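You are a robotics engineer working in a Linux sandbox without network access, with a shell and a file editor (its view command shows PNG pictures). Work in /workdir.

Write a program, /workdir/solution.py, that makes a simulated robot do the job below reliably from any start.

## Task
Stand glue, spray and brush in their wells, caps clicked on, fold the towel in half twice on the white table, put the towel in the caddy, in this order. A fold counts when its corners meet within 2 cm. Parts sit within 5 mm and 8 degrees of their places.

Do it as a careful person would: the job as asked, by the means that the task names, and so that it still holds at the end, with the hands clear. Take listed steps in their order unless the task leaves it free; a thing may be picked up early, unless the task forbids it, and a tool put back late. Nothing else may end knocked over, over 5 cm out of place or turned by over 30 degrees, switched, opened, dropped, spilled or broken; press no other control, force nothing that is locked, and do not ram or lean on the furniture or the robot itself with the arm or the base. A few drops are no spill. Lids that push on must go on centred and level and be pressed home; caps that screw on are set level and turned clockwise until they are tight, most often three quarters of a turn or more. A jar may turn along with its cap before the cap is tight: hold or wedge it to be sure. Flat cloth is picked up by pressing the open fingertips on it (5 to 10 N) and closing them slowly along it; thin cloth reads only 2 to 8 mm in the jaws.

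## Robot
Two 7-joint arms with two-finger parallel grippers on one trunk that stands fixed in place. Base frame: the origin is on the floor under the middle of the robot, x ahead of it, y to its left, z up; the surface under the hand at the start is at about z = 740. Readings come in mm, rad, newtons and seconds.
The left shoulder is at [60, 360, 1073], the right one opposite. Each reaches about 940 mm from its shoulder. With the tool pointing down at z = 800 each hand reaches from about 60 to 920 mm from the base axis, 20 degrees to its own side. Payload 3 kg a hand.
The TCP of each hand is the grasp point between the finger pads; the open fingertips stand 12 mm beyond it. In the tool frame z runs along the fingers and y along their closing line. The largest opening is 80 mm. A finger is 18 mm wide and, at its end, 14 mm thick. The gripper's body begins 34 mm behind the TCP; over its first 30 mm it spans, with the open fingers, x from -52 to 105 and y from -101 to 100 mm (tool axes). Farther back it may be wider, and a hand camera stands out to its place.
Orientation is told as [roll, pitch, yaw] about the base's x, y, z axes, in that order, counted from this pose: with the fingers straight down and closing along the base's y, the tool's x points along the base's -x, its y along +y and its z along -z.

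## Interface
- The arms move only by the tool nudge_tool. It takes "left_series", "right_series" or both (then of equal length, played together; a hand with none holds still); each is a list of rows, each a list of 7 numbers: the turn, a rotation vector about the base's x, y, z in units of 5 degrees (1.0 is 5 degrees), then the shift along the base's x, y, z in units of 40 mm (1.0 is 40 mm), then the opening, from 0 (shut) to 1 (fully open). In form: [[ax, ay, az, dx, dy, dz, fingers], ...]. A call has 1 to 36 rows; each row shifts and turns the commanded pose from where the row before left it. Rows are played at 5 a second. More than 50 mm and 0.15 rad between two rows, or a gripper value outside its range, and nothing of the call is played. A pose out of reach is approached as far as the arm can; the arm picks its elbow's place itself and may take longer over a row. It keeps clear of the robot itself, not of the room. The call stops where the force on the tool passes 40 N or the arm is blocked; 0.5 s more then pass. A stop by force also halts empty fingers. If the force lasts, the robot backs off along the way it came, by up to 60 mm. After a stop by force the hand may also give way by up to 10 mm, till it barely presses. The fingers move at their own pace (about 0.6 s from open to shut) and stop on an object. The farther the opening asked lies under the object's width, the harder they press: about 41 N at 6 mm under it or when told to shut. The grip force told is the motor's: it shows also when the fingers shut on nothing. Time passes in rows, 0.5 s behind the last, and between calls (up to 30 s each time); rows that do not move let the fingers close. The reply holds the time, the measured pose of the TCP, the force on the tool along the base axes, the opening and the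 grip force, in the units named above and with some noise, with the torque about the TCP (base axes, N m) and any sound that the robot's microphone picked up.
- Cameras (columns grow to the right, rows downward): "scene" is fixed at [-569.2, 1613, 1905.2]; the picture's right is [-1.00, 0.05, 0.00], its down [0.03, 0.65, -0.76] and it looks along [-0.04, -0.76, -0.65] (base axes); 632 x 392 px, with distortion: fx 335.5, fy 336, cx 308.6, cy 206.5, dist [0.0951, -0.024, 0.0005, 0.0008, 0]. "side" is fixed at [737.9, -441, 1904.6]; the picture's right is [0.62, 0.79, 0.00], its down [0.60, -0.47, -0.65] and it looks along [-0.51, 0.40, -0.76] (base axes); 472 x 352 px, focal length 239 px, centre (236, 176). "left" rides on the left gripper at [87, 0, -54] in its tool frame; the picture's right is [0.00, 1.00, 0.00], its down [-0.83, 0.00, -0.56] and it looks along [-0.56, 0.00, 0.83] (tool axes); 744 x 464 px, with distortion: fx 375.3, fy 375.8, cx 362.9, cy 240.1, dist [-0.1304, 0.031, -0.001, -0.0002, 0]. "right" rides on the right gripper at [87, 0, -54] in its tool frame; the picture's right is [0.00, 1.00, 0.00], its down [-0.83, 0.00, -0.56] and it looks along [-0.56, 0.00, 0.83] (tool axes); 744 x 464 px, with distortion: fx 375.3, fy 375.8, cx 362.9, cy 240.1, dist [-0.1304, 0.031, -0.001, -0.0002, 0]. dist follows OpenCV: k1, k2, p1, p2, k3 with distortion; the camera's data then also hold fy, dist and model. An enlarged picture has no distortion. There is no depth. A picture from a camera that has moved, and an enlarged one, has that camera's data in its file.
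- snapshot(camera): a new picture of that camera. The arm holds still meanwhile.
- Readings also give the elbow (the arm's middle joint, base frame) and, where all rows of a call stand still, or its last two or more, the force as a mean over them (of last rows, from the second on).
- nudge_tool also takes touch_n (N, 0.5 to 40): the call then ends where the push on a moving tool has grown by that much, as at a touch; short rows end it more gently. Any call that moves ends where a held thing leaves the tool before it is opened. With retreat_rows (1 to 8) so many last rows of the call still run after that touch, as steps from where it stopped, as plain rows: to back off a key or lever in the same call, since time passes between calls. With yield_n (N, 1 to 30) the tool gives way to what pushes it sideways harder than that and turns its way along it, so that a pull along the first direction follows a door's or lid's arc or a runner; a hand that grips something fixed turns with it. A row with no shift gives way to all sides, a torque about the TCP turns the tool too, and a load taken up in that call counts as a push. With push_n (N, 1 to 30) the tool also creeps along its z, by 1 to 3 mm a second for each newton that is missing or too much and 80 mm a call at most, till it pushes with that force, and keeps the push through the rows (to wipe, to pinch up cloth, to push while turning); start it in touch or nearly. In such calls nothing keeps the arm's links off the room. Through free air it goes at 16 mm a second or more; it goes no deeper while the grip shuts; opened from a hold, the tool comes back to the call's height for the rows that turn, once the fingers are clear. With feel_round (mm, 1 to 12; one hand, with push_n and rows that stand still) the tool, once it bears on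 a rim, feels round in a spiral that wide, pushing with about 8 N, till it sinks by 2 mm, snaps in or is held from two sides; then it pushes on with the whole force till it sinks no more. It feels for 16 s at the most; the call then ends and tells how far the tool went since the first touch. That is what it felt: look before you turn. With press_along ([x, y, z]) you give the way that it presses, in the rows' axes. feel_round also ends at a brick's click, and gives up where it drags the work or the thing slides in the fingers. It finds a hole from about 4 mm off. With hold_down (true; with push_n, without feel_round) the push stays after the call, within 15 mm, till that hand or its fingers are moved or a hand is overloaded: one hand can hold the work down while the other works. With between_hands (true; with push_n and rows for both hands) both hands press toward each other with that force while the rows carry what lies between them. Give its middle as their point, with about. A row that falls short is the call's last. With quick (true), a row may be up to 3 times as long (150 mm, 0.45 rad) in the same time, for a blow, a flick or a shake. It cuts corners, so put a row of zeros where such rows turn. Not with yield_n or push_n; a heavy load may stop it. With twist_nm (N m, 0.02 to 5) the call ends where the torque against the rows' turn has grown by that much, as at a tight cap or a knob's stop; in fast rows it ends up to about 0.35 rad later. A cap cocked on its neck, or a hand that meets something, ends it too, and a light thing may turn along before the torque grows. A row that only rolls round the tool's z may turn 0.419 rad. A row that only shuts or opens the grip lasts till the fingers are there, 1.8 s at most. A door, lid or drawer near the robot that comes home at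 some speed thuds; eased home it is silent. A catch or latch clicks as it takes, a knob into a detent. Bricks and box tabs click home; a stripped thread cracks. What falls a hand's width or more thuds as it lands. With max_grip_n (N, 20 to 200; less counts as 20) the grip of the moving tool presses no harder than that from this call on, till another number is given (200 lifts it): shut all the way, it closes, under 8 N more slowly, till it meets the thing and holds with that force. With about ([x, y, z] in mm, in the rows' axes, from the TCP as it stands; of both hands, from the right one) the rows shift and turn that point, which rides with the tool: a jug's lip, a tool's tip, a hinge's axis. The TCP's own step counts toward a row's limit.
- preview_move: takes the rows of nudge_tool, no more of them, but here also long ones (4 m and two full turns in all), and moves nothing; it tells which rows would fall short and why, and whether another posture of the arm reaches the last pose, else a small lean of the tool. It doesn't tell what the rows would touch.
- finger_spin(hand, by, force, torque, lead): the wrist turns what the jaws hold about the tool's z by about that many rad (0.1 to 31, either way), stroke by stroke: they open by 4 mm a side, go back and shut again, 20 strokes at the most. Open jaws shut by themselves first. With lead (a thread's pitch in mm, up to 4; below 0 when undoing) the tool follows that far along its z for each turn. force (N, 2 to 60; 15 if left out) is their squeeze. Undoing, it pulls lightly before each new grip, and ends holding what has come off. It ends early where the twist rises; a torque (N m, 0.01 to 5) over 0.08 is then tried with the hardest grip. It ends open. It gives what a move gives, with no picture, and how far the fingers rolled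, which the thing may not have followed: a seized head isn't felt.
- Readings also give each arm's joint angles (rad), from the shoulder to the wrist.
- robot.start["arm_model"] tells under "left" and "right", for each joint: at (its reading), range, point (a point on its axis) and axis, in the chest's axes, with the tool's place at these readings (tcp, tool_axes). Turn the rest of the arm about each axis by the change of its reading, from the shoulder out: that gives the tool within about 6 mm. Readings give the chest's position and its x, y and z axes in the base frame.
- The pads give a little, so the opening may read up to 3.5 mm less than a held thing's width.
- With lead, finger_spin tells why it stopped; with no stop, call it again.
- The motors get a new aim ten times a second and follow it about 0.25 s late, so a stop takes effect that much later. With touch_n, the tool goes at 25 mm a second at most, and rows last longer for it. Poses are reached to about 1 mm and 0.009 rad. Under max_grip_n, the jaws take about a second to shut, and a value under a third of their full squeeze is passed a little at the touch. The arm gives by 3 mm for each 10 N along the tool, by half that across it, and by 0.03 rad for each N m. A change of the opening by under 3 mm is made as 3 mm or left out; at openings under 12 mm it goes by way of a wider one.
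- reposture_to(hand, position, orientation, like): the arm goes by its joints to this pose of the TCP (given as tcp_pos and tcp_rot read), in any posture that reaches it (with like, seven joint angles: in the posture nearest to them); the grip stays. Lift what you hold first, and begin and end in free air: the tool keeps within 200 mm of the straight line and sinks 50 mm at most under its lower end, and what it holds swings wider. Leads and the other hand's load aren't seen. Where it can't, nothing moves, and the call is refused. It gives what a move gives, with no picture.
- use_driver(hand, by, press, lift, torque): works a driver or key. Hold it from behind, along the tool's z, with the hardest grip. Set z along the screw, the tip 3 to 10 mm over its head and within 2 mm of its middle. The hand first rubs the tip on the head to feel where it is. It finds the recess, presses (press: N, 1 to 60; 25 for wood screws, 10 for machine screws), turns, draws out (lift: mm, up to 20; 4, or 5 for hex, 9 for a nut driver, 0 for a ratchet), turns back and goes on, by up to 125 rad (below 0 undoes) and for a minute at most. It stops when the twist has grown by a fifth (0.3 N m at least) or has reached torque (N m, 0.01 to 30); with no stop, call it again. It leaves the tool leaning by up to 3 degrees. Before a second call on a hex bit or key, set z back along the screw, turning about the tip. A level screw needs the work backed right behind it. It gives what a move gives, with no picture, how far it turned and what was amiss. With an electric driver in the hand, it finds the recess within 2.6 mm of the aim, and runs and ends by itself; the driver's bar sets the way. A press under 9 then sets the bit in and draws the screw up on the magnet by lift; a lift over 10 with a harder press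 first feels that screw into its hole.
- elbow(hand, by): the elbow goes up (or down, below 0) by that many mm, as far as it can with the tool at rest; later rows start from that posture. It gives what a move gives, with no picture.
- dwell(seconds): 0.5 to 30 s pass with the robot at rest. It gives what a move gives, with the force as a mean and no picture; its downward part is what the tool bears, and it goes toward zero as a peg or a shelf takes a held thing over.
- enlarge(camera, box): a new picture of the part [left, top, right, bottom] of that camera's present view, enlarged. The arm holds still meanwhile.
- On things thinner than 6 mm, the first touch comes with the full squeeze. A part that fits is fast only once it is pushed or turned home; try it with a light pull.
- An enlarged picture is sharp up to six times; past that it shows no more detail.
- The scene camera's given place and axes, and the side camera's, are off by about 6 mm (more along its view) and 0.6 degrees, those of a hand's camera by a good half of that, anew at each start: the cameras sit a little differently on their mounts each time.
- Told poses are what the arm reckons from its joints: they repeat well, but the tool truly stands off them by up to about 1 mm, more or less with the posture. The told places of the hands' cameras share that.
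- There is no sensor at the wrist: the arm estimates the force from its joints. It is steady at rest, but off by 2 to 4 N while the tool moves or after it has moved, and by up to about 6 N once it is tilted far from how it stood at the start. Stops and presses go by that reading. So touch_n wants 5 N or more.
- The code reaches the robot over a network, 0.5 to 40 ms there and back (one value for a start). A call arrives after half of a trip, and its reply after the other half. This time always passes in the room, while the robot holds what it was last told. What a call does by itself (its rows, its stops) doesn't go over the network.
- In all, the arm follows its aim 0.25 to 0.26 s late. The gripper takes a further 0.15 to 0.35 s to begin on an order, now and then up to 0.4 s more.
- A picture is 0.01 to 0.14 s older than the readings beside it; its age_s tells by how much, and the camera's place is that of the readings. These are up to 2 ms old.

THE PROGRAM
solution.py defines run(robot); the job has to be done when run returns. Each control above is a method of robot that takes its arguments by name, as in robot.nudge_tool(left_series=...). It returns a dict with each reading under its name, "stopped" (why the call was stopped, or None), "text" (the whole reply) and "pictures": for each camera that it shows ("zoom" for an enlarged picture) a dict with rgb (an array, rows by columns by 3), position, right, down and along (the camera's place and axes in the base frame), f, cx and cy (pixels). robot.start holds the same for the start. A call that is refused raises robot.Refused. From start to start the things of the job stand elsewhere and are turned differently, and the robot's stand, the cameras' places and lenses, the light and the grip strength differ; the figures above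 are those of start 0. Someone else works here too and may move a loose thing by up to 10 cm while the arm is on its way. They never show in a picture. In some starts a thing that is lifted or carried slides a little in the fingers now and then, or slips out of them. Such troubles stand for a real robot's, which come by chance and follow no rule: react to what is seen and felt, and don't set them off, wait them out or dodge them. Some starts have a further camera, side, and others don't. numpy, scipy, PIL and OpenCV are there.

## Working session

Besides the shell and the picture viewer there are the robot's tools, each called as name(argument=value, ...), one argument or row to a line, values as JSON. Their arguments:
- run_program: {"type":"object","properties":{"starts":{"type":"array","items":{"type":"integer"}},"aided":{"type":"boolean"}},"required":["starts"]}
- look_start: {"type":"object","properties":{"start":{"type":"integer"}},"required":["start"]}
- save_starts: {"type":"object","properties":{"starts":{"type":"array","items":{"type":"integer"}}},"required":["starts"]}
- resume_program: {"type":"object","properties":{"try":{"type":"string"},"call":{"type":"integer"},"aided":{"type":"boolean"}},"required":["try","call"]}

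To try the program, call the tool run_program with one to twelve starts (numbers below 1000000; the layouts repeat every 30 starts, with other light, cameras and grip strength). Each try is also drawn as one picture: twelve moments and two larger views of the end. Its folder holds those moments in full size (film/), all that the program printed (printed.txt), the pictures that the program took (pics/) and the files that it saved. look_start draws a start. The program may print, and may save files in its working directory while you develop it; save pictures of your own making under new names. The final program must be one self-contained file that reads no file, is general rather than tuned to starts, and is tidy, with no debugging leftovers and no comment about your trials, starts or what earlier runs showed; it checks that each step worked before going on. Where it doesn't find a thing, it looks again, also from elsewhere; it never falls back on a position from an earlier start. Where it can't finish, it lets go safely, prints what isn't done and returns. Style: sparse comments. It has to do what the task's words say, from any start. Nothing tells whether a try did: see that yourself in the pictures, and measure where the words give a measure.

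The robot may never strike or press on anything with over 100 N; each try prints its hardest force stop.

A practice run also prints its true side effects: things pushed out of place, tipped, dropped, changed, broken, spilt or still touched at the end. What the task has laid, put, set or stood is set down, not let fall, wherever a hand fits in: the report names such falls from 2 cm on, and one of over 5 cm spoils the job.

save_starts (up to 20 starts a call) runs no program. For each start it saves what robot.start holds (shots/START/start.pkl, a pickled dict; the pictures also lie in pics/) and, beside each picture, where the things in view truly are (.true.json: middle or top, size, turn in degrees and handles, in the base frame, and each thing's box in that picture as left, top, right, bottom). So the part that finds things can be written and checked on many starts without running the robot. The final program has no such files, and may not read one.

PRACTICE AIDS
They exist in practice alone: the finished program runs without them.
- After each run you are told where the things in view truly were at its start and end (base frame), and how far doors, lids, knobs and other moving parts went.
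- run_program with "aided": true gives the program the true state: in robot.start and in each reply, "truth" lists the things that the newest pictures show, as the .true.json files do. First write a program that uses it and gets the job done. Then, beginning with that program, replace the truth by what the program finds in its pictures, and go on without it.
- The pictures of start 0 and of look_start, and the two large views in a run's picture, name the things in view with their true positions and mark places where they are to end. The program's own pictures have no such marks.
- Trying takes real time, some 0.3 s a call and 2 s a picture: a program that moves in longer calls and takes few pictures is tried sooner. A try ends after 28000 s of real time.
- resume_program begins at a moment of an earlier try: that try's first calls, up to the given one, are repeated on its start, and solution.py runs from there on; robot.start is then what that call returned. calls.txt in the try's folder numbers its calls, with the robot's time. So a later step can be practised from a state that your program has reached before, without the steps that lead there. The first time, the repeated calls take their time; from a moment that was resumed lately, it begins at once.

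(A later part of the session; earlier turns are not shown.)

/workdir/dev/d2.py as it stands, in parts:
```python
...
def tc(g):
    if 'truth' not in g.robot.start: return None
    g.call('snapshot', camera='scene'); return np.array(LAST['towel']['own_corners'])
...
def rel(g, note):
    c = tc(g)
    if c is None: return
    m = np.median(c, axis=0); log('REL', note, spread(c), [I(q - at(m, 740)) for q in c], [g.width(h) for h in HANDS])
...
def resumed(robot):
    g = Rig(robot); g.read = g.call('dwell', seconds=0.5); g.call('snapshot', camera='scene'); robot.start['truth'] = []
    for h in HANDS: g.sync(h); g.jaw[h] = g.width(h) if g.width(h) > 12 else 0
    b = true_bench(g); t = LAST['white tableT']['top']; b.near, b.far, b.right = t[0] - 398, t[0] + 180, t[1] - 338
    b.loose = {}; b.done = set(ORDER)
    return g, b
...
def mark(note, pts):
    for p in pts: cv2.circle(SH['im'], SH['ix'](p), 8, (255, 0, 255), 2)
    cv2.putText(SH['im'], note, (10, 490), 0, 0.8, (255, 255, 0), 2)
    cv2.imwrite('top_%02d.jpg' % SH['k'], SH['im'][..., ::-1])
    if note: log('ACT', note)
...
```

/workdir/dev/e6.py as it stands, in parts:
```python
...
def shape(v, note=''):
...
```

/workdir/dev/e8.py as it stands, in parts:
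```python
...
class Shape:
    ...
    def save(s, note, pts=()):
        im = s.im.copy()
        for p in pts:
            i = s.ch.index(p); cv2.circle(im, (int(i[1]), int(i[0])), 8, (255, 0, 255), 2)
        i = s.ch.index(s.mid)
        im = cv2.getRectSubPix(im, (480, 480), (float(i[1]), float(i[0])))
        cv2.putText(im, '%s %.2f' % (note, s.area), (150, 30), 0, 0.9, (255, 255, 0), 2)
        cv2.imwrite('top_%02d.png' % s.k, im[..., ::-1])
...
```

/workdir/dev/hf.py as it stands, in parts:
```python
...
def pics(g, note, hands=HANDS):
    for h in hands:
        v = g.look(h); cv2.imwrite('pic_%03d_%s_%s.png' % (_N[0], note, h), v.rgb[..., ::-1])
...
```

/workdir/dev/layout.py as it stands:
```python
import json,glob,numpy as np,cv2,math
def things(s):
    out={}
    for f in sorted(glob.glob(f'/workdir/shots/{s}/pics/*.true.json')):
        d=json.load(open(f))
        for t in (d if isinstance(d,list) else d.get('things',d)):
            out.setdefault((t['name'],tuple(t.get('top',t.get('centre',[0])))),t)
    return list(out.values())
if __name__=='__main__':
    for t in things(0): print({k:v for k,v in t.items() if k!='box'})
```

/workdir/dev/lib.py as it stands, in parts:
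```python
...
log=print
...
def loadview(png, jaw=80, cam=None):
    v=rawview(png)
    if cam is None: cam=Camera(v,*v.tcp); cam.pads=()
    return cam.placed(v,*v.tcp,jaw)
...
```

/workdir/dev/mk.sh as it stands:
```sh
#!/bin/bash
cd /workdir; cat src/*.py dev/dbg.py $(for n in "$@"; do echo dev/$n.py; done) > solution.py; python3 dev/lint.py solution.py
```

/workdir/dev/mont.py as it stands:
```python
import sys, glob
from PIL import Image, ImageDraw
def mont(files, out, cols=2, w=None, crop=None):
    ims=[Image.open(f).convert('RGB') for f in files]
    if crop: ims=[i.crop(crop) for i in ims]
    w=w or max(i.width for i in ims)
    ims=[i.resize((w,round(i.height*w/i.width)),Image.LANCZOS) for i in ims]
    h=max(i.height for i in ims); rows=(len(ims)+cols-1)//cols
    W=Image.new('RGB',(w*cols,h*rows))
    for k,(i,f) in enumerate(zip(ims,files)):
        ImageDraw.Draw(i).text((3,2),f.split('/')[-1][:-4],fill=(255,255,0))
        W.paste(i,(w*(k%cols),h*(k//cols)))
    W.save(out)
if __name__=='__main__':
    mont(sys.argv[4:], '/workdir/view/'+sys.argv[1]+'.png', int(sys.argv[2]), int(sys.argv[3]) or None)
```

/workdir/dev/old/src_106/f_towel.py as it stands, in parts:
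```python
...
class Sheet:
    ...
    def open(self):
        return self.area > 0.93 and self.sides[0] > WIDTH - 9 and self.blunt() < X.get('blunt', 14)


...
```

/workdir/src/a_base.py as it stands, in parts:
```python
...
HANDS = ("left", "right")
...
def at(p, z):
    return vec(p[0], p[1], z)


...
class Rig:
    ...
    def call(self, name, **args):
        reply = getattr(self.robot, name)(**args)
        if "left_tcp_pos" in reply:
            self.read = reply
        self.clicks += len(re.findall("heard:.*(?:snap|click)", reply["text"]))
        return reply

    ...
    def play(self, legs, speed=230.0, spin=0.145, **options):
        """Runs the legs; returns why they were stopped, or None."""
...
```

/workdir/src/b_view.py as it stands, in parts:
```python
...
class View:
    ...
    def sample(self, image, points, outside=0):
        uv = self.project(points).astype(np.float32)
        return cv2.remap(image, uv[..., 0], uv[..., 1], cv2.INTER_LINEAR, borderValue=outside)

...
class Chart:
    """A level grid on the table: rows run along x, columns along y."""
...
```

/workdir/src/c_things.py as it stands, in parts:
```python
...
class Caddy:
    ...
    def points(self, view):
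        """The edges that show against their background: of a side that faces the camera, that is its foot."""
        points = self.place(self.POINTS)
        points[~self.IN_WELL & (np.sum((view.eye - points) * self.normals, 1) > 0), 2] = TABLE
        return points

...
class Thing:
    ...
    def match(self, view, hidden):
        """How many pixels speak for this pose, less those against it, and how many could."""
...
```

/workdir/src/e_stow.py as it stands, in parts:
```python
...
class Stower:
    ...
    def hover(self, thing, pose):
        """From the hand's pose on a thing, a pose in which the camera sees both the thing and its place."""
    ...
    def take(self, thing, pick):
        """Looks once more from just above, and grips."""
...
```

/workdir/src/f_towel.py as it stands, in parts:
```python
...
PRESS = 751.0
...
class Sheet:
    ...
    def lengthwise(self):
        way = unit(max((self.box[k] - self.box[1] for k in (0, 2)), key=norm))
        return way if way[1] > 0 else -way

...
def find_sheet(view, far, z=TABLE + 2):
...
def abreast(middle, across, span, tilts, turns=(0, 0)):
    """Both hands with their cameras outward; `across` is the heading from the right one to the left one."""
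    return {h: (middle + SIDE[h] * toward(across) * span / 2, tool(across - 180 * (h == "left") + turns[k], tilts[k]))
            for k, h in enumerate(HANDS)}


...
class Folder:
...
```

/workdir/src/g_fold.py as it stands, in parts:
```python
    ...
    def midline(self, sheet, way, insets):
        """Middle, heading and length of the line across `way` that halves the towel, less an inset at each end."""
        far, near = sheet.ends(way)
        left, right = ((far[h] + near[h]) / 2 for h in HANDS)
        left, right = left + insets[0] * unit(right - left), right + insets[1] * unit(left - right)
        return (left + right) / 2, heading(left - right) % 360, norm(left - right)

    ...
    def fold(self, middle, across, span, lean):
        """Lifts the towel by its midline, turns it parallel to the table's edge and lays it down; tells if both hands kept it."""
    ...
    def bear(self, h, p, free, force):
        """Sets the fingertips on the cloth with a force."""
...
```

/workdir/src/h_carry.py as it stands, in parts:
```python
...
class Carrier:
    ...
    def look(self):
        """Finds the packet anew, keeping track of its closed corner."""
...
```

View /workdir/view/a.png

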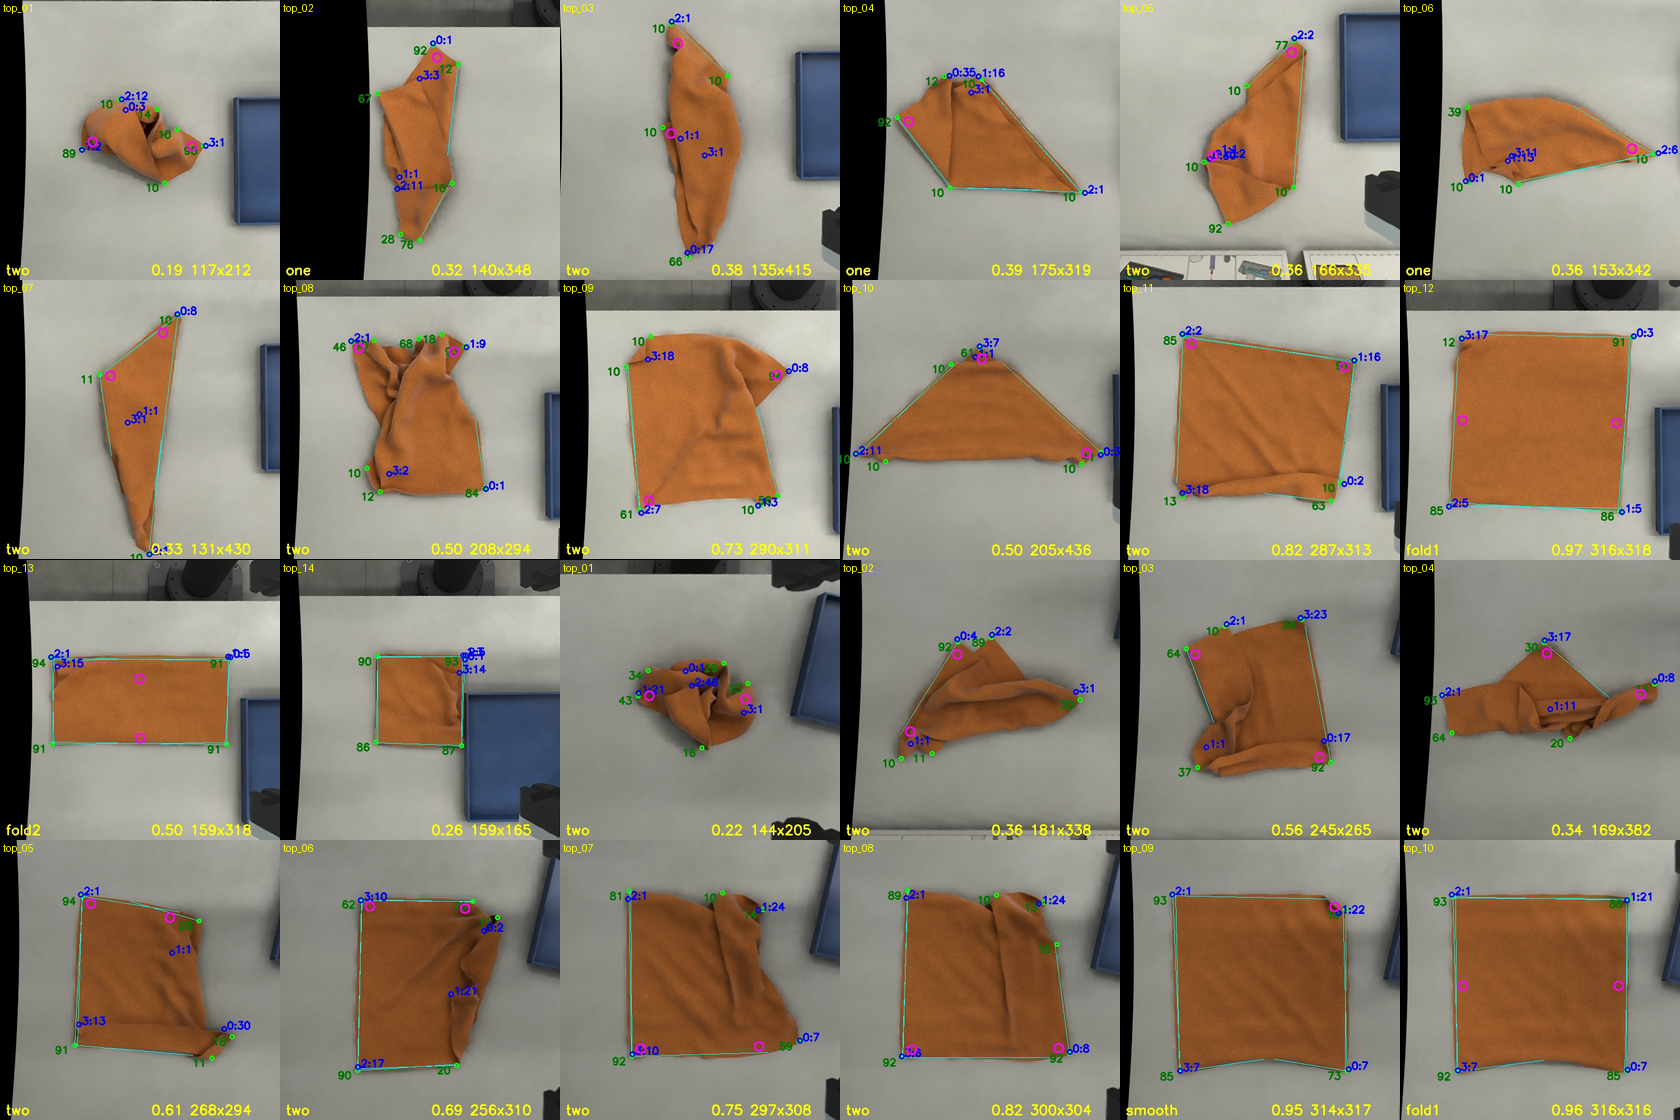

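View /workdir/view/b.png

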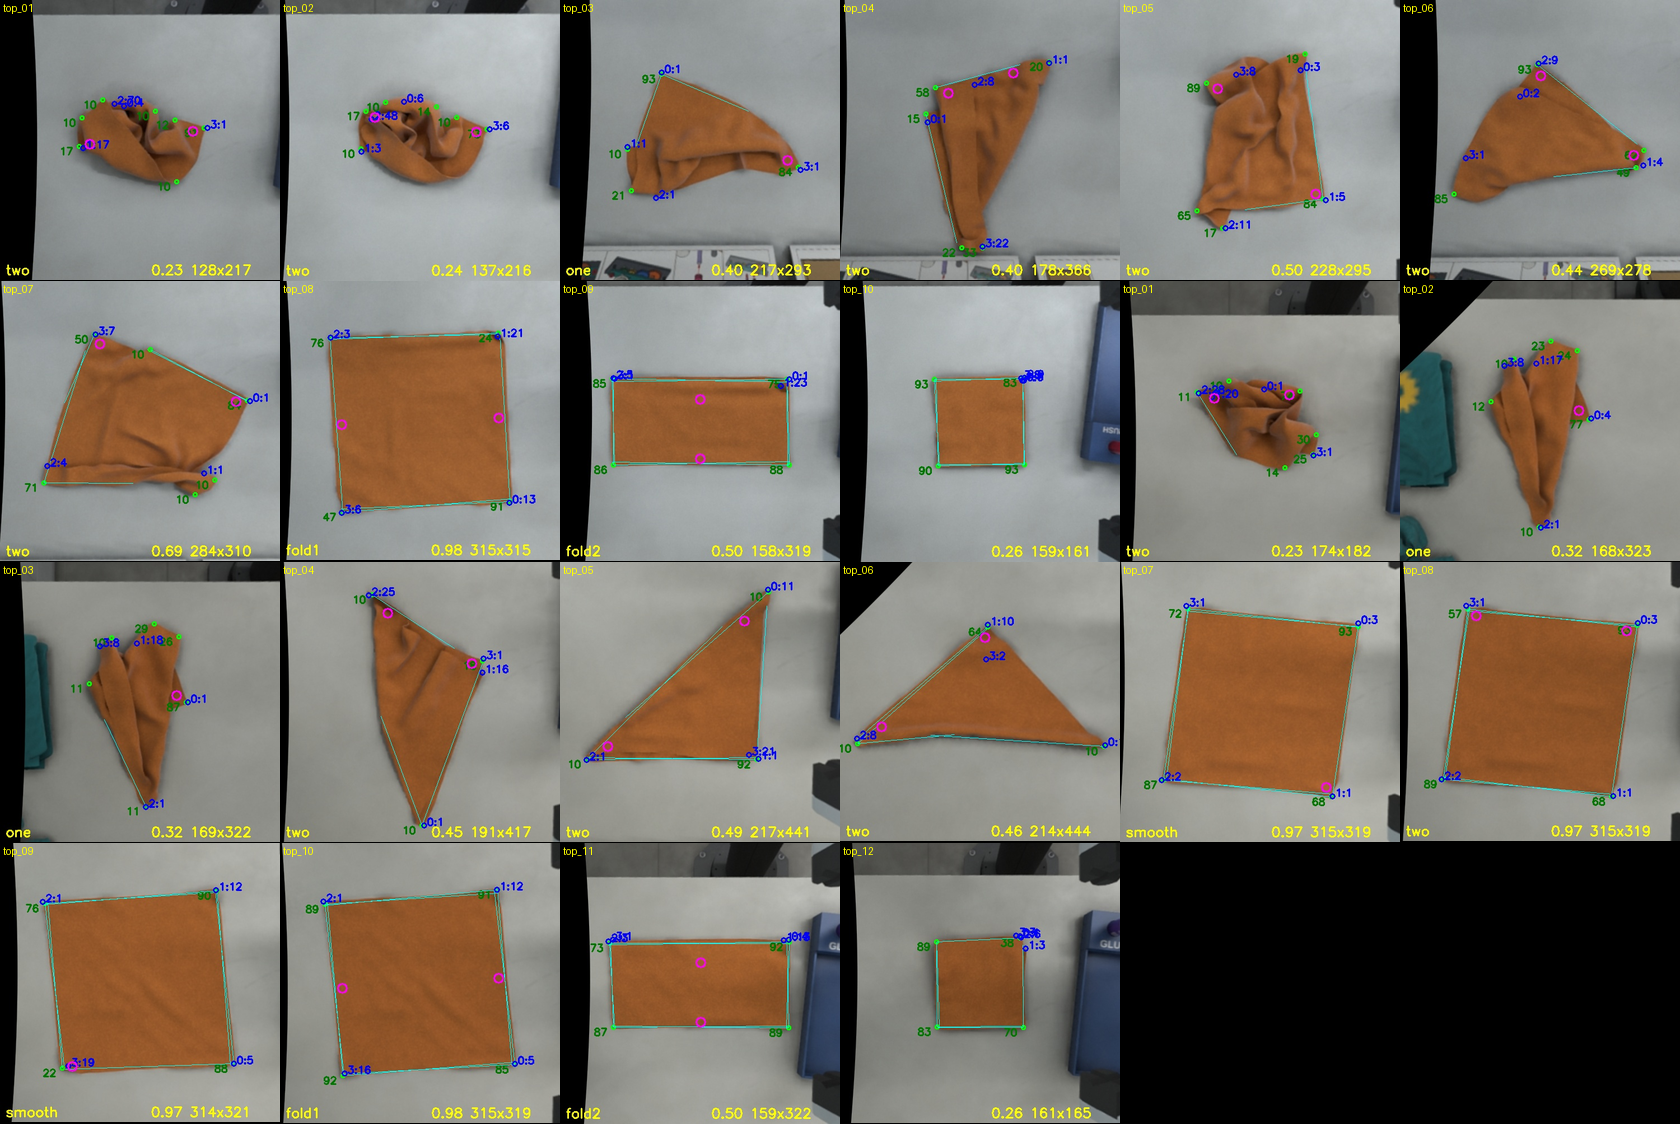

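```bash
cd /workdir; cat > dev/crop.py <<'E'
exec(open('/workdir/dev/lib.py').read())
tiles=[]
for spec in sys.argv[1:]:
    s,k=spec.split(':'); 
    im=np.array(Image.open('/workdir/runs/%s/top_%02d.jpg'%(s,int(k))))
    # find the raw picture that belongs to it
    L=open('/workdir/runs/%s/log.txt'%s).read().split('\n'); n={h:0 for h in HANDS}; pics={h:sorted(glob.glob('/workdir/runs/%s/pics/*_%s.png'%(s,h)))[1:] for h in HANDS}
    for l in L:
        m=re.match(r"#\d+ snapshot .*'(left|right)'",l)
        if m: cur=pics[m[1]][n[m[1]]]; n[m[1]]+=1
        if l.startswith('SHEET %s '%k): break
    v=loadview(cur); sh=find_sheet(v,900); ch=Chart(sh.middle[:2]-(110,180),sh.middle[:2]+(110,180),0.45)
    g=v.sample(v.image[...,0],ch.points(744)); m=np.median(g[g.shape[0]//2-50:g.shape[0]//2+50,g.shape[1]//2-50:g.shape[1]//2+50])
    tiles.append(np.clip(128+(g/m-1)*400,0,255).astype(np.uint8)[:488,:800]); print(cur)
while len(tiles)%2: tiles.append(0*tiles[0])
Image.fromarray(np.vstack([np.hstack(tiles[k:k+2]) for k in range(0,len(tiles),2)])).save('/workdir/view/a.png')
E
python3 dev/crop.py 107_start38:13 107_start38:14 107_start41:11 107_start41:12 107_start36:11 107_start36:12
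```

```text
/workdir/runs/107_start38/pics/536_right.png
/workdir/runs/107_start38/pics/562_right.png
/workdir/runs/107_start41/pics/491_right.png
/workdir/runs/107_start41/pics/517_right.png
/workdir/runs/107_start36/pics/375_right.png
/workdir/runs/107_start36/pics/401_right.png
```

View /workdir/view/a.png

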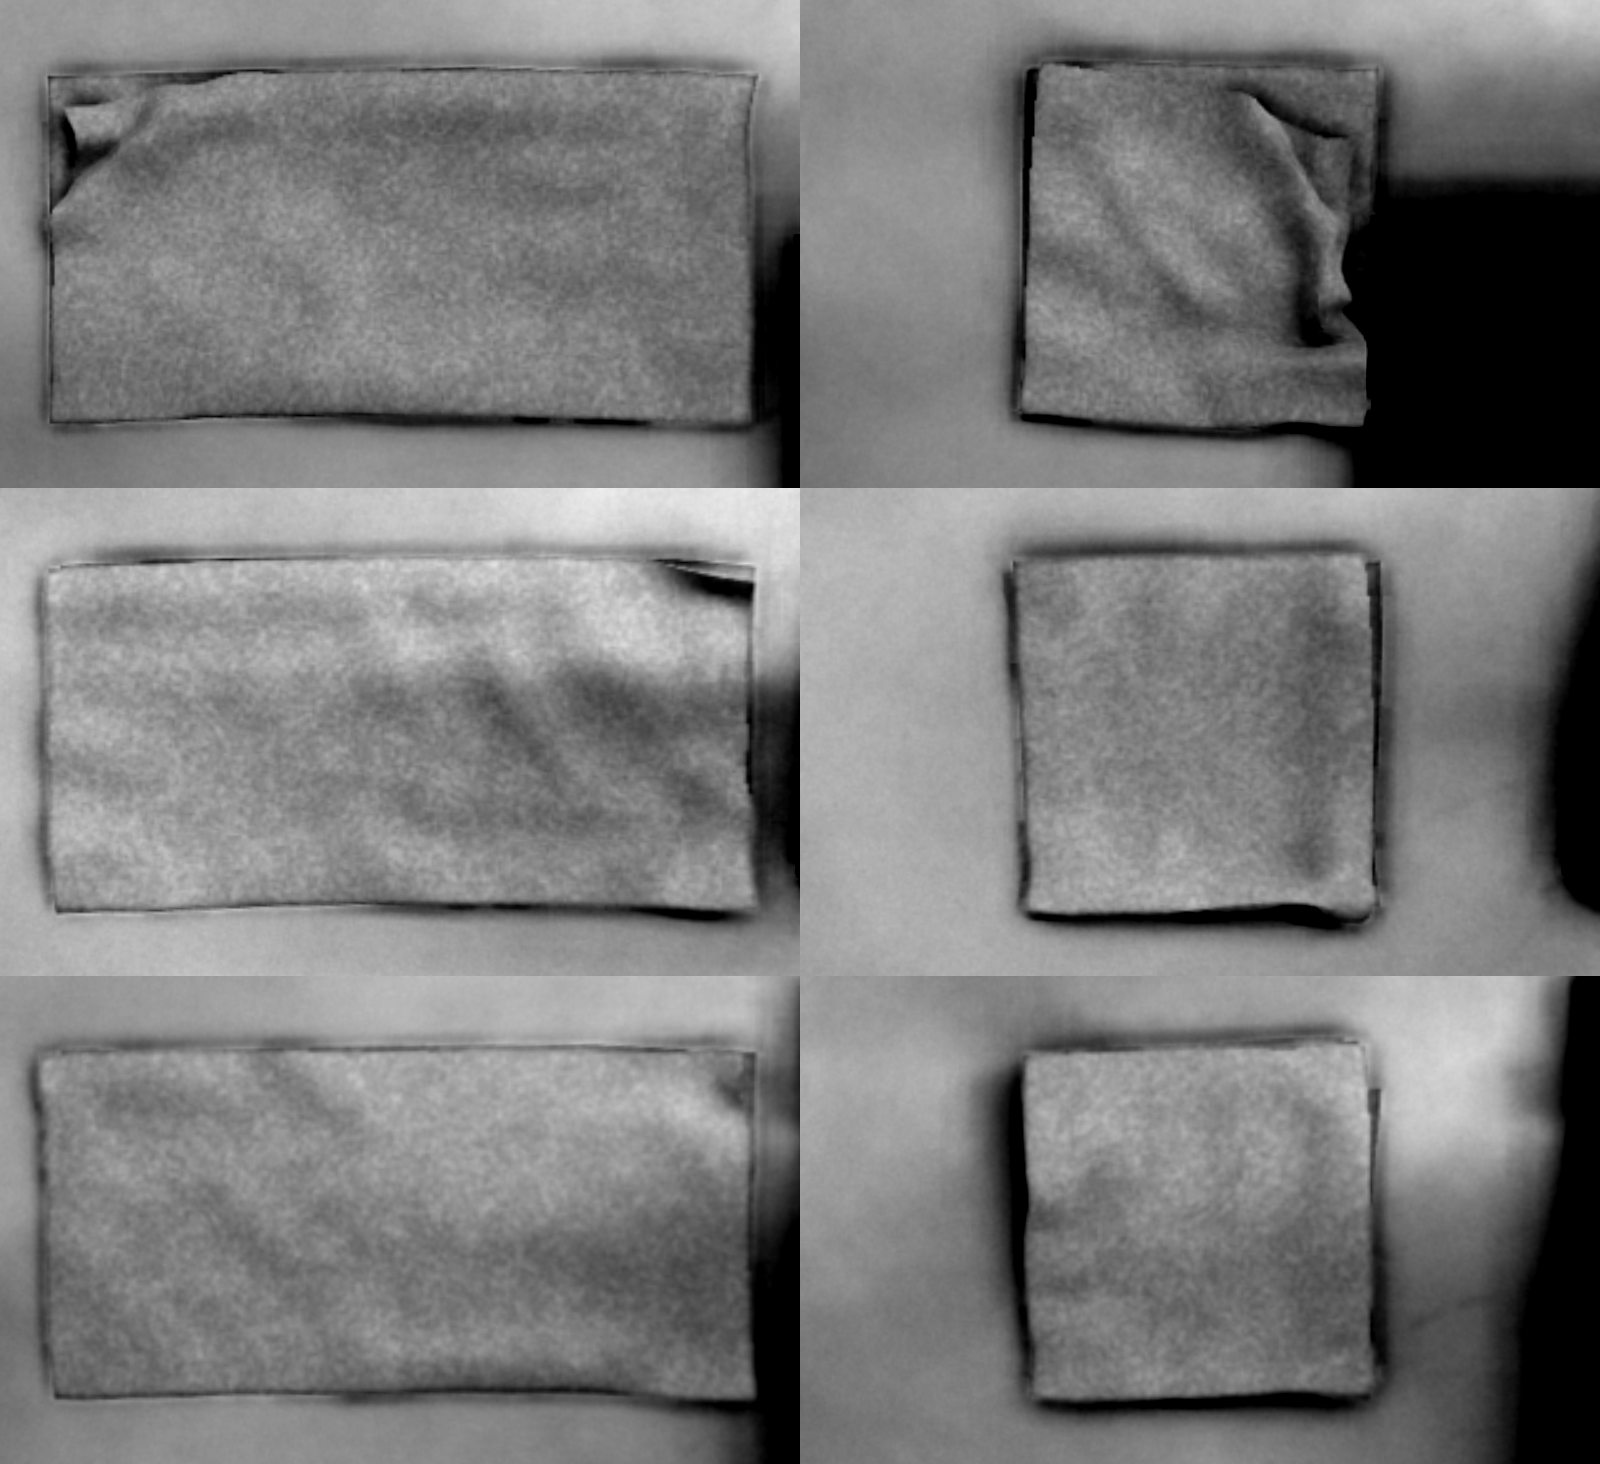

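```bash
cd /workdir; grep -hE "^(STRIP|TAKE|REL PACKET|REL hang)" runs/107_start{30,31,33,34,36,38,39,40,41}/log.txt | cut -c1-120; for r in 093 094 095 096 097 098 099 100 101 102 103; do echo "== $r"; grep -hE "^(STRIP|TAKE|REL PACKET|CASE|TRY|---)" runs/${r}_*/log.txt | cut -c1-130 | head -14; done
```

```text
REL hang spread 316 / 316 [[-2, 160, 33], [4, -154, 39], [2, -156, 33], [-14, 154, 37]] [2.4, 2.4]
STRIP top-bottom [[3, -5, 4], [-2, -2, 5]]
TAKE up [[6, 14, 6], [5, 15, 1], [8, 22, 7], [8, 22, 4]] [3.8, 4.2] [-2, -1]
REL hang spread 35 / 35 [[8, 2, 29], [-8, -2, 30], [-12, 6, 33], [20, -6, 39]] [3.8, 3.8]
REL PACKET spread 11 / 13 [[1, 4, 2], [-1, -3, 4], [-1, 2, 8], [9, -2, 1]] [29.7, 30.1]
REL hang spread 314 / 314 [[-10, 158, 34], [-1, -154, 40], [1, -156, 40], [12, 154, 50]] [2.3, 2.3]
STRIP top-bottom [[0, -4, 6], [1, -1, 1]]
TAKE up [[7, 17, 3], [7, 17, 1], [7, 18, 6], [7, 18, 1]] [4.2, 4.2] [-1, 0]
REL hang spread 32 / 32 [[22, 2, 37], [-10, -2, 33], [0, 2, 29], [0, -12, 28]] [4.2, 4.2]
REL PACKET spread 7 / 11 [[6, 0, 1], [0, 1, 11], [0, 0, 9], [-2, 0, 8]] [30.4, 30.4]
REL hang spread 316 / 316 [[10, -153, 40], [8, 153, 38], [-10, 161, 34], [-8, -155, 35]] [2.4, 2.4]
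STRIP top-bottom [[0, 3, 5], [0, -2, 2]]
TAKE up [[4, 21, 3], [5, 20, 1], [6, 19, 5], [6, 18, 1]] [3.7, 4.8] [2, 1]
REL hang spread 36 / 36 [[6, 4, 41], [-6, -10, 35], [24, -1, 37], [-12, 1, 36]] [3.4, 4.8]
REL PACKET spread 14 / 14 [[3, 6, 3], [-2, -6, 6], [2, 0, 1], [-4, 0, 9]] [29.6, 29.6]
REL hang spread 305 / 305 [[20, 150, 40], [-16, 148, 43], [-8, -154, 36], [8, -148, 39]] [2.9, 2.6]
STRIP top-bottom [[12, -15, 22], [-1, -2, 4]]
TAKE up [[9, 15, 3], [10, 13, 1], [5, 22, 23], [5, 22, 1]] [2.6, 4.2] [0, -1]
TAKE up [[7, 16, 4], [10, 13, 1], [5, 21, 23], [4, 21, 1]] [2.3, 4.2] [-1, 0]
TAKE up [[5, 17, 3], [7, 18, 1], [1, 24, 23], [-1, 27, 1]] [4.2, 4.2] [0, 0]
REL hang spread 47 / 49 [[1, 1, 42], [34, -12, 51], [-11, 3, 37], [-1, -1, 38]] [4.2, 3.9]
REL PACKET spread 6 / 10 [[2, 2, 6], [2, -2, 1], [-3, 2, 9], [-2, -4, 8]] [30.2, 29.9]
REL hang spread 322 / 322 [[3, 155, 36], [-19, 146, 39], [-3, -167, 38], [28, -146, 46]] [2.5, 2.5]
STRIP top-bottom [[1, -9, 9], [3, -8, 2]]
TAKE up [[6, 22, 3], [6, 20, 1], [1, 27, 12], [4, 22, 4]] [4.0, 4.0] [0, -1]
REL hang spread 46 / 48 [[1, 1, 32], [25, -1, 55], [-21, 4, 41], [-1, -6, 35]] [3.6, 4.0]
REL PACKET spread 29 / 29 [[-1, -1, 1], [21, 9, 3], [1, 1, 6], [-2, -8, 3]] [29.5, 29.9]
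REL hang spread 322 / 322 [[-2, 160, 37], [2, 150, 37], [18, -162, 36], [-8, -150, 48]] [2.5, 2.5]
STRIP top-bottom [[1, 4, 4], [17, 11, 14]]
TAKE up [[-2, 37, 9], [5, 19, 1], [6, 22, 4], [5, 22, 1]] [3.4, 3.8] [-2, 2]
REL hang spread 30 / 38 [[9, 0, 39], [5, 0, 32], [-5, 8, 32], [-18, -12, 59]] [3.4, 3.8]
REL PACKET spread 33 / 34 [[4, 2, 1], [-4, -2, 3], [-4, 2, 5], [28, -8, 14]] [30.4, 29.8]
REL hang spread 315 / 315 [[-4, 154, 35], [-12, -152, 41], [4, -162, 35], [6, 152, 33]] [2.9, 2.6]
STRIP top-bottom [[1, 0, 9], [8, 12, 6]]
TAKE up [[9, 18, 7], [9, 18, 1], [-1, 27, 11], [0, 25, 2]] [3.8, 4.2] [-2, 1]
REL hang spread 23 / 25 [[14, 6, 45], [-8, -1, 45], [-4, 1, 29], [4, -1, 30]] [3.8, 4.2]
REL PACKET spread 18 / 18 [[7, 8, 1], [6, -4, 8], [-9, 0, 5], [-6, 0, 1]] [29.8, 30.1]
REL hang spread 317 / 317 [[5, 162, 35], [14, -155, 38], [-5, -155, 35], [-9, 155, 36]] [2.4, 2.4]
STRIP top-bottom [[1, -9, 3], [2, 1, 2]]
TAKE up [[0, 23, 3], [1, 22, 1], [2, 19, 3], [3, 20, 1]] [3.0, 3.5] [-1, 0]
TAKE up [[-4, 27, 2], [-2, 25, 1], [2, 17, 3], [2, 19, 1]] [3.8, 3.5] [0, 0]
REL hang spread 32 / 32 [[0, -2, 33], [0, -8, 34], [-14, 10, 50], [17, 2, 47]] [3.8, 3.5]
REL PACKET spread 14 / 14 [[0, -1, 2], [-2, -3, 3], [0, 1, 6], [10, 2, 1]] [29.7, 29.7]
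REL hang spread 319 / 319 [[6, 160, 36], [-32, 151, 46], [-6, -159, 37], [6, -151, 36]] [2.2, 2.6]
STRIP top-bottom [[10, -8, 21], [2, -6, 1]]
TAKE up [[8, 18, 2], [8, 16, 1], [-2, 41, 21], [6, 24, 1]] [3.8, 3.8] [-1, -1]
REL hang spread 38 / 42 [[1, 6, 25], [25, -8, 50], [-12, 0, 32], [-1, 0, 29]] [3.8, 3.5]
REL PACKET spread 23 / 24 [[0, 4, 3], [20, 4, 1], [-2, -4, 4], [0, -6, 3]] [29.4, 29.4]
== 093
STRIP top-bottom [[1, -9, 2], [3, 1, 9]]
STRIP at call 25
REL PACKET spread 98 / 98 [[26, 44, 6], [-26, -38, 3], [-28, -36, 1], [26, 36, 3]] [30.4, 29.6]
== 094
== 095
TAKE right [[15, 2, 8], [15, 3, 1], [18, 3, 3], [18, 3, 1]] [44.1, 3.4] [-2, 0]
TAKE shut [[1, 16, 8], [1, 17, 1], [1, 21, 3], [0, 22, 1]] [6.8, 3.4] [2, 0]
REL PACKET spread 89 / 89 [[26, 34, 6], [-26, -34, 3], [-28, -34, 1], [30, 34, 3]] [30.4, 29.6]
== 096
TAKE shut [[2, 18, 8], [6, 10, 1], [2, 18, 2], [6, 12, 1]] [2.3, 3.8] [3, 7]
REL PACKET spread 94 / 94 [[24, 42, 6], [-22, -38, 3], [-24, -40, 1], [22, 38, 6]] [30.4, 29.6]
== 097
TAKE right [[14, 2, 9], [13, 2, 1], [17, 4, 3], [17, 4, 1]] [44.1, 4.6] [-2, 0]
TAKE left [[-1, 16, 8], [-2, 17, 1], [-3, 25, 3], [-4, 26, 1]] [4.9, 4.6] [10, 0]
TAKE z762 g18 [[-2, 17, 9], [-1, 17, 1], [-2, 25, 3], [-4, 26, 1]] [3.4, 4.6] [0, -1]
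TAKE z800 g18 [[-5, 34, 9], [-5, 34, 1], [-4, 41, 3], [-5, 42, 1]] [3.0, 4.6] [-1, -1]
TAKE z860 g19 [[-6, 91, 5], [-6, 92, 1], [-2, 96, 3], [-4, 97, 1]] [3.0, 4.6] [-1, 0]
REL PACKET spread 14 / 14 [[2, 2, 11], [-2, 0, 5], [-7, 0, 3], [7, 0, 1]] [29.6, 30.4]
== 098
TAKE right [[28, 4, 8], [28, 4, 1], [32, 6, 3], [33, 6, 1]] [79.8, 7.2] [-2, -1]
TAKE left [[0, 32, 8], [0, 35, 1], [5, 36, 3], [5, 34, 1]] [4.9, 7.2] [8, 0]
TAKE z762 g7 [[-3, 37, 9], [-3, 39, 1], [8, 29, 3], [9, 28, 1]] [4.6, 7.2] [-1, -1]
TAKE z800 g6 [[-6, 54, 8], [-6, 56, 1], [12, 41, 3], [14, 38, 1]] [4.6, 7.2] [-1, -1]
TAKE z860 g6 [[-1, 133, 2], [-3, 138, 1], [11, 98, 3], [13, 96, 1]] [4.6, 7.2] [-1, -1]
REL PACKET spread 29 / 32 [[8, 3, 16], [0, 6, 1], [-18, -10, 3], [0, -3, 1]] [29.6, 29.6]
== 099
TAKE right [[14, 2, 8], [14, 3, 1], [16, 4, 3], [16, 3, 1]] [44.1, 4.6] [-2, -1]
TAKE left [[-2, 17, 8], [-3, 18, 1], [-3, 24, 3], [-4, 25, 1]] [6.5, 4.6] [9, -1]
TAKE z762 g5 [[-2, 17, 9], [-3, 18, 1], [-2, 23, 3], [-4, 24, 1]] [4.2, 4.6] [0, -1]
TAKE z800 g0 [[-3, 32, 9], [-3, 32, 1], [2, 35, 3], [0, 36, 1]] [4.9, 4.6] [-1, -1]
TAKE z860 g0 [[-1, 87, 6], [-1, 89, 1], [5, 85, 3], [4, 86, 1]] [4.9, 4.6] [-1, -2]
REL PACKET spread 127 / 127 [[-40, 42, 6], [-52, 22, 1], [40, -32, 1], [66, -22, 1]] [30.0, 30.4]
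== 100
TAKE right [[16, 3, 9], [15, 3, 1], [18, 4, 3], [18, 4, 1]] [79.8, 4.6] [0, 0]
TAKE left [[-6, 31, 9], [-7, 32, 1], [-8, 39, 3], [-9, 38, 1]] [14.1, 4.6] [9, 1]
TAKE z762 g17 [[-9, 33, 10], [-10, 34, 1], [-6, 31, 3], [-7, 30, 1]] [9.1, 4.6] [0, 1]
TAKE z860 g17 [[-17, 115, 3], [-18, 116, 1], [-7, 101, 3], [-8, 99, 1]] [8.4, 4.6] [-3, 0]
REL PACKET spread 23 / 25 [[4, 3, 14], [-4, 4, 1], [-16, -6, 3], [6, -3, 2]] [30.0, 30.4]
== 101
TAKE right [[15, 2, 9], [14, 2, 1], [17, 4, 3], [17, 4, 1]] [61.9, 4.2] [-2, 0]
TAKE left [[-2, 20, 8], [-2, 20, 1], [-3, 32, 3], [-4, 30, 1]] [12.5, 4.2] [10, 0]
TAKE z762 g17 [[-1, 17, 8], [-1, 17, 1], [-3, 27, 3], [-2, 26, 1]] [12.5, 4.2] [-1, 0]
TAKE z860 g17 [[4, 86, 8], [4, 86, 1], [-4, 103, 1], [-4, 102, 1]] [12.5, 4.2] [-2, 1]
REL PACKET spread 103 / 103 [[28, 41, 4], [-28, -35, 3], [-28, -36, 1], [46, 35, 1]] [30.0, 30.4]
== 102
TAKE shut [[-2, 18, 7], [-2, 19, 1], [1, 21, 3], [0, 21, 1]] [3.0, 4.6] [9, 1]
TAKE up g18 [[0, 20, 8], [0, 19, 1], [-4, 40, 2], [-2, 26, 1]] [2.7, 4.6] [-1, 1]
TAKE shut [[0, 14, 7], [1, 13, 1], [2, 12, 3], [2, 16, 1]] [11.0, 4.6] [8, 0]
TAKE up g19 [[-2, 24, 7], [0, 20, 1], [3, 11, 3], [3, 14, 1]] [3.8, 4.6] [-2, 0]
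TAKE shut [[-1, 19, 6], [0, 19, 1], [0, 16, 3], [0, 20, 1]] [3.8, 4.2] [10, 0]
TAKE up g19 [[3, 19, 8], [4, 18, 1], [2, 14, 3], [3, 18, 1]] [3.8, 4.2] [1, 0]
TAKE shut [[-9, 23, 7], [-5, 21, 1], [-5, 30, 3], [-4, 29, 1]] [4.2, 4.2] [9, 0]
TAKE up g20 [[-11, 27, 8], [-7, 24, 1], [-2, 28, 3], [0, 27, 1]] [4.2, 4.2] [-1, -1]
TAKE shut [[-9, 23, 7], [-5, 19, 1], [-2, 19, 3], [-5, 24, 1]] [4.6, 4.2] [17, 1]
TAKE up g18 [[-19, 33, 8], [-9, 20, 1], [-2, 17, 3], [-4, 22, 1]] [4.6, 4.2] [-2, -1]
TAKE shut [[3, 11, 9], [-2, 15, 1], [1, 19, 3], [-1, 21, 1]] [10.3, 4.6] [14, 0]
TAKE up g17 [[1, 12, 9], [-4, 16, 1], [-4, 30, 3], [-5, 32, 1]] [3.8, 4.6] [-2, -2]
TAKE shut [[-5, 16, 8], [3, 12, 1], [11, -4, 3], [11, -2, 1]] [3.4, 10.6] [14, 0]
TAKE up g21 [[-4, 16, 9], [3, 11, 1], [10, -1, 3], [9, 2, 1]] [3.4, 10.6] [0, -1]
== 103
STRIP top-bottom [[2, -9, 2], [3, 1, 8]]
STRIP at call 25
TAKE crease [[-1, 17, 6], [0, 17, 1], [0, 21, 3], [0, 22, 1]] [3.4, 4.6] [15, -1]
TAKE bite [[-6, 24, 8], [-6, 25, 1], [3, 18, 3], [5, 16, 1]] [3.4, 4.6] [18, -1]
TAKE up [[-5, 23, 8], [-5, 25, 1], [5, 16, 3], [7, 14, 1]] [3.0, 4.6] [0, -2]
TAKE crease [[-4, 20, 7], [-4, 21, 1], [5, 16, 3], [7, 14, 1]] [3.0, 4.6] [0, -1]
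TAKE bite [[-8, 26, 8], [-9, 29, 1], [-9, 36, 3], [-8, 33, 1]] [12.5, 4.6] [15, -1]
TAKE up [[-7, 26, 9], [-8, 30, 1], [-6, 31, 3], [-5, 28, 1]] [12.2, 4.6] [-1, -1]
REL PACKET spread 44 / 45 [[10, 3, 12], [-11, -11, 2], [-10, -3, 1], [27, 12, 5]] [29.6, 30.4]
```

```bash
cd /workdir; cat dev/e47.py; cat > dev/e54.py <<'E'
def tent_fold(self, sheet, wide=80, narrow=40, rise=9, insets=(24, 16), lean=(-17, -17)):
    rig = self.rig
    middle, across, span = self.midline(sheet, sheet.lengthwise(), insets)
    poses = abreast(at(middle, PRESS + 3), across, span, lean)
    mark('fold2', [p for p, _ in poses.values()]); c = tc(rig)
    marks = self.hover(poses, wide)
    for h in HANDS: self.bear(h, *marks[h], 9)
    rig.play([{h: (None, None, narrow) for h in HANDS} | {"rows": 6, "slow": True}, {h: () for h in HANDS} | {"rows": 2}])
    take(rig, c, 'tent')
    rig.play([abreast(at(middle, PRESS + 3 + rise), across, span, lean)], speed=40)
    take(rig, c, 'risen'); rig.call('snapshot', camera='left')
    rig.play([{h: (None, None, 0) for h in HANDS}], max_grip_n=20)
    take(rig, c, 'shut'); rig.call('snapshot', camera='left')
    rig.play([abreast(at(middle, 790), across, span, lean)], speed=60)
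    take(rig, c, 'up')
    kept = self.fold(middle, across, span, lean)
    rel(rig, 'PACKET')
    return kept
def run(robot):
    g, b = resumed(robot); f = Folder(b); f.place = at(np.mean(tc(g), 0), 0) + (80, 0, 0)
    sheet = f.look(420)
    tent_fold(f, sheet)
    f.look(420)
    print(''.join(l for l in open('log.txt') if l.startswith(('TAKE', 'REL', 'SHEET'))))
E
bash dev/mk.sh d2 e54
```

```text
_carry = Stower.carry
DROP = {}
def carry(self, end):
    n = self.held.name; rng = DROP['rng']
    if n not in DROP:
        DROP[n] = rng.random() < DROP['p'].get(n, 0.7)
        if DROP[n]:
            a = self.pose(); f = rng.uniform(0.2, 1.0); h = self.hand
            b = sweep(h, a, end, 20)[int(f * 19)]
            _carry(self, (at(b[0], end[0][2]), b[1]))
            self.rig.play([{h: (self.rig.aim[h][0] + unit(at(end[0] - a[0], 0)) * 30, None, self.rig.width(h) + 10)}], speed=50)
            self.rig.wait(1); log('NOTE dropped', n, round(f, 2), 'call', _N[0]); raise Failed('dropped')
    return _carry(self, end)
Stower.carry = carry
def main(robot):
    DROP.update(rng=np.random.default_rng(int(abs(robot.start['left_tcp_pos'][0]) * 10)), p={'glue': .4, 'spray': .4, 'brush': .5, 'glue cap': 1, 'spray cap': 1})
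    g = Rig(robot); b = Bench(g)
    g.travel('left', vec(430, 280, 1000), tool(-90), FULL, height=930); g.look('left')
    b.measure_table(); Stower(b).run(); log('STOWED at call', _N[0], g.read['time'])
NO ATTR held setter 954
```

resume_program(
  try="093_start22",
  call=331,
  aided=true,
)

```text
start 22: the program ran to its end; ended at 479 s after 36 calls; force stops 0; side effects: none; picture: runs/108_start22/film.png
truly, at the start (base frame, mm): glue stick middle [559.0, 316.0, 786.0], turned 84.0 degrees; bed spray middle [546.0, 195.0, 792.0], turned 84.0 degrees; nozzle brush middle [669.0, 242.0, 752.0], turned 174.0 degrees; glue cap middle [606.0, 189.0, 757.0], turned 84.0 degrees; spray cap middle [618.0, 310.0, 760.0], turned 84.0 degrees; towel middle [452.0, -137.0, 764.0], its own corners [[407.0, -148.0, 746.0], [473.0, -219.0, 754.0], [385.0, -176.0, 741.0], [451.0, -22.0, 741.0]], 18% lying open; white table top [646.0, -183.0, 740.0], turned -90.0 degrees; caddy top [607.0, 249.0, 744.0], turned 84.0 degrees; winder leaflet middle [935.0, -293.0, 873.0], turned -90.0 degrees; caddy middle [577.0, 252.0, 756.0], turned 84.0 degrees; fan carrier middle [636.0, 639.0, 764.0], turned 0.0 degrees; box leaflet middle [935.0, 157.0, 873.0], turned -90.0 degrees
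truly, at the end (base frame, mm): glue stick middle [457.0, 195.0, 786.0], turned 83.0 degrees; bed spray middle [465.0, 264.0, 792.0], turned 84.0 degrees; nozzle brush middle [473.0, 333.0, 795.0], turned -20.0 degrees; glue cap middle [457.0, 195.0, 822.0], turned 85.0 degrees; spray cap middle [465.0, 264.0, 830.0], turned 84.0 degrees; towel middle [501.0, -17.0, 745.0], its own corners [[429.0, 54.0, 753.0], [409.0, 42.0, 741.0], [415.0, 44.0, 741.0], [433.0, 50.0, 741.0]], 27% lying open; white table top [646.0, -183.0, 740.0], turned -90.0 degrees; caddy top [607.0, 249.0, 744.0], turned 84.0 degrees; caddy middle [577.0, 252.0, 756.0], turned 84.0 degrees
SHEET 1 area 0.50 [161. 317.] [486. -90.] [8. 5. 4. 5.]
TAKE tent [[1, 21, 9], [0, 21, 1], [1, 21, 3], [0, 21, 1]] [40.3, 40.3] [9, 9]
TAKE risen [[0, 20, 9], [-1, 20, 1], [1, 19, 3], [0, 20, 1]] [40.7, 40.3] [0, 0]
TAKE shut [[2, 30, 8], [8, 18, 1], [9, 26, 2], [13, 20, 1]] [3.4, 3.4] [0, 1]
TAKE up [[0, 39, 10], [7, 24, 1], [9, 34, 2], [13, 28, 1]] [3.4, 3.4] [-2, -1]
REL hang spread 26 / 34 [[-20, 12, 50], [0, -1, 26], [0, -4, 27], [4, 1, 49]] [3.4, 3.4]
REL laid spread 26 / 26 [[8, 4, 13], [-14, -5, 1], [-8, -3, 1], [12, 3, 1]] [3.8, 4.9]
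REL PACKET spread 25 / 26 [[7, 7, 13], [-13, -5, 1], [-7, -3, 1], [11, 3, 1]] [29.6, 29.6]
SHEET 2 area 0.27 [163. 177.] [501. -18.] [13. 13. 24.  8.]
```

```bash
cd /workdir; ls runs/108_start22/pics | tail -20 | tr '\n' ' '; python3 dev/mont.py a 2 744 $(ls runs/108_start22/pics/*_left.png | tail -2); grep -E "^#" runs/108_start22/log.txt | sed -n 8,24p | cut -c1-230
```

```text
392_scene.json 392_scene.png 394_scene.json 394_scene.png 395_left.json 395_left.png 397_scene.json 397_scene.png 398_left.json 398_left.png 400_scene.json 400_scene.png 402_scene.json 402_scene.png 405_scene.json 405_scene.png 408_scene.json 408_scene.png 413_right.json 413_right.png #8 nudge_tool w2.3 t439.8 | L [434.1, -89.1, 767.4] r[0, -17, 0] F[0.2, -0.2, -0.9] w79.8 g0 | R [550.6, -89.8, 767.4] r[0, -17, 180] F[0.0, -1.7, 1.5] w80.2 g0
#9 nudge_tool w1.7 t440.9 | L [434.4, -90.0, 757.1] r[0, -17, 0] F[1.2, -1.3, 0.9] w79.8 g0
#10 nudge_tool w1.5 t441.6 | L [434.5, -90.3, 756.8] r[0, -17, 0] F[1.5, -0.2, 6.5] w80.2 g0
#11 nudge_tool w2.2 t442.7 | R [551.1, -90.5, 756.2] r[0, -17, 180] F[0.4, -1.6, 2.9] w80.2 g0
#12 nudge_tool w1.4 t443.5 | R [551.7, -90.2, 756.1] r[0, -17, 180] F[-1.1, -2.5, 8.4] w80.2 g0
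#13 nudge_tool w1.4 t444.2 | R [551.9, -90.1, 756.1] r[0, -17, 180] F[-1.3, -2.1, 9.9] w80.2 g0
#14 nudge_tool w11.0 t448.7 | L [435.1, -90.7, 756.9] r[0, -17, 0] F[1.0, -0.7, 9.2] w40.3 g0 | R [552.7, -90.6, 756.1] r[0, -17, 180] F[0.2, -1.4, 8.7] w40.3 g0
#15 snapshot w0.7 {'camera': 'scene'}
#16 nudge_tool w2.5 t449.7 | L [434.4, -89.5, 762.2] r[0, -17, 0] F[-0.3, -1.5, -0.5] w40.7 g0 | R [550.1, -90.2, 763.3] r[0, -17, 180] F[0.7, -1.3, 0.4] w40.3 g0
#17 snapshot w0.9 {'camera': 'scene'}
#18 snapshot w1.0 {'camera': 'left'}
#19 nudge_tool w11.1 t452.6 | L [434.3, -89.4, 763.3] r[0, -17, 0] F[-0.2, -2.1, -0.5] w3.4 g20 | R [549.8, -90.2, 763.4] r[0, -17, 180] F[0.3, -1.0, 0.7] w3.4 g19
#20 snapshot w0.7 {'camera': 'scene'}
#21 snapshot w0.8 {'camera': 'left'}
#22 nudge_tool w3.2 t453.8 | L [434.3, -89.5, 790.0] r[0, -17, 0] F[0.6, -1.9, -2.0] w3.4 g19 | R [549.6, -90.2, 789.5] r[0, -17, 180] F[-0.5, -1.5, -0.9] w3.4 g20
#23 snapshot w0.7 {'camera': 'scene'}
#24 nudge_tool w18.9 t459.5 | L [480.6, 39.8, 930.6] r[0, -17, -89] F[1.2, -2.4, -0.6] w3.4 g20 | R [479.3, -76.9, 930.4] r[0, -17, 90] F[1.5, -0.6, -1.3] w3.4 g20
```

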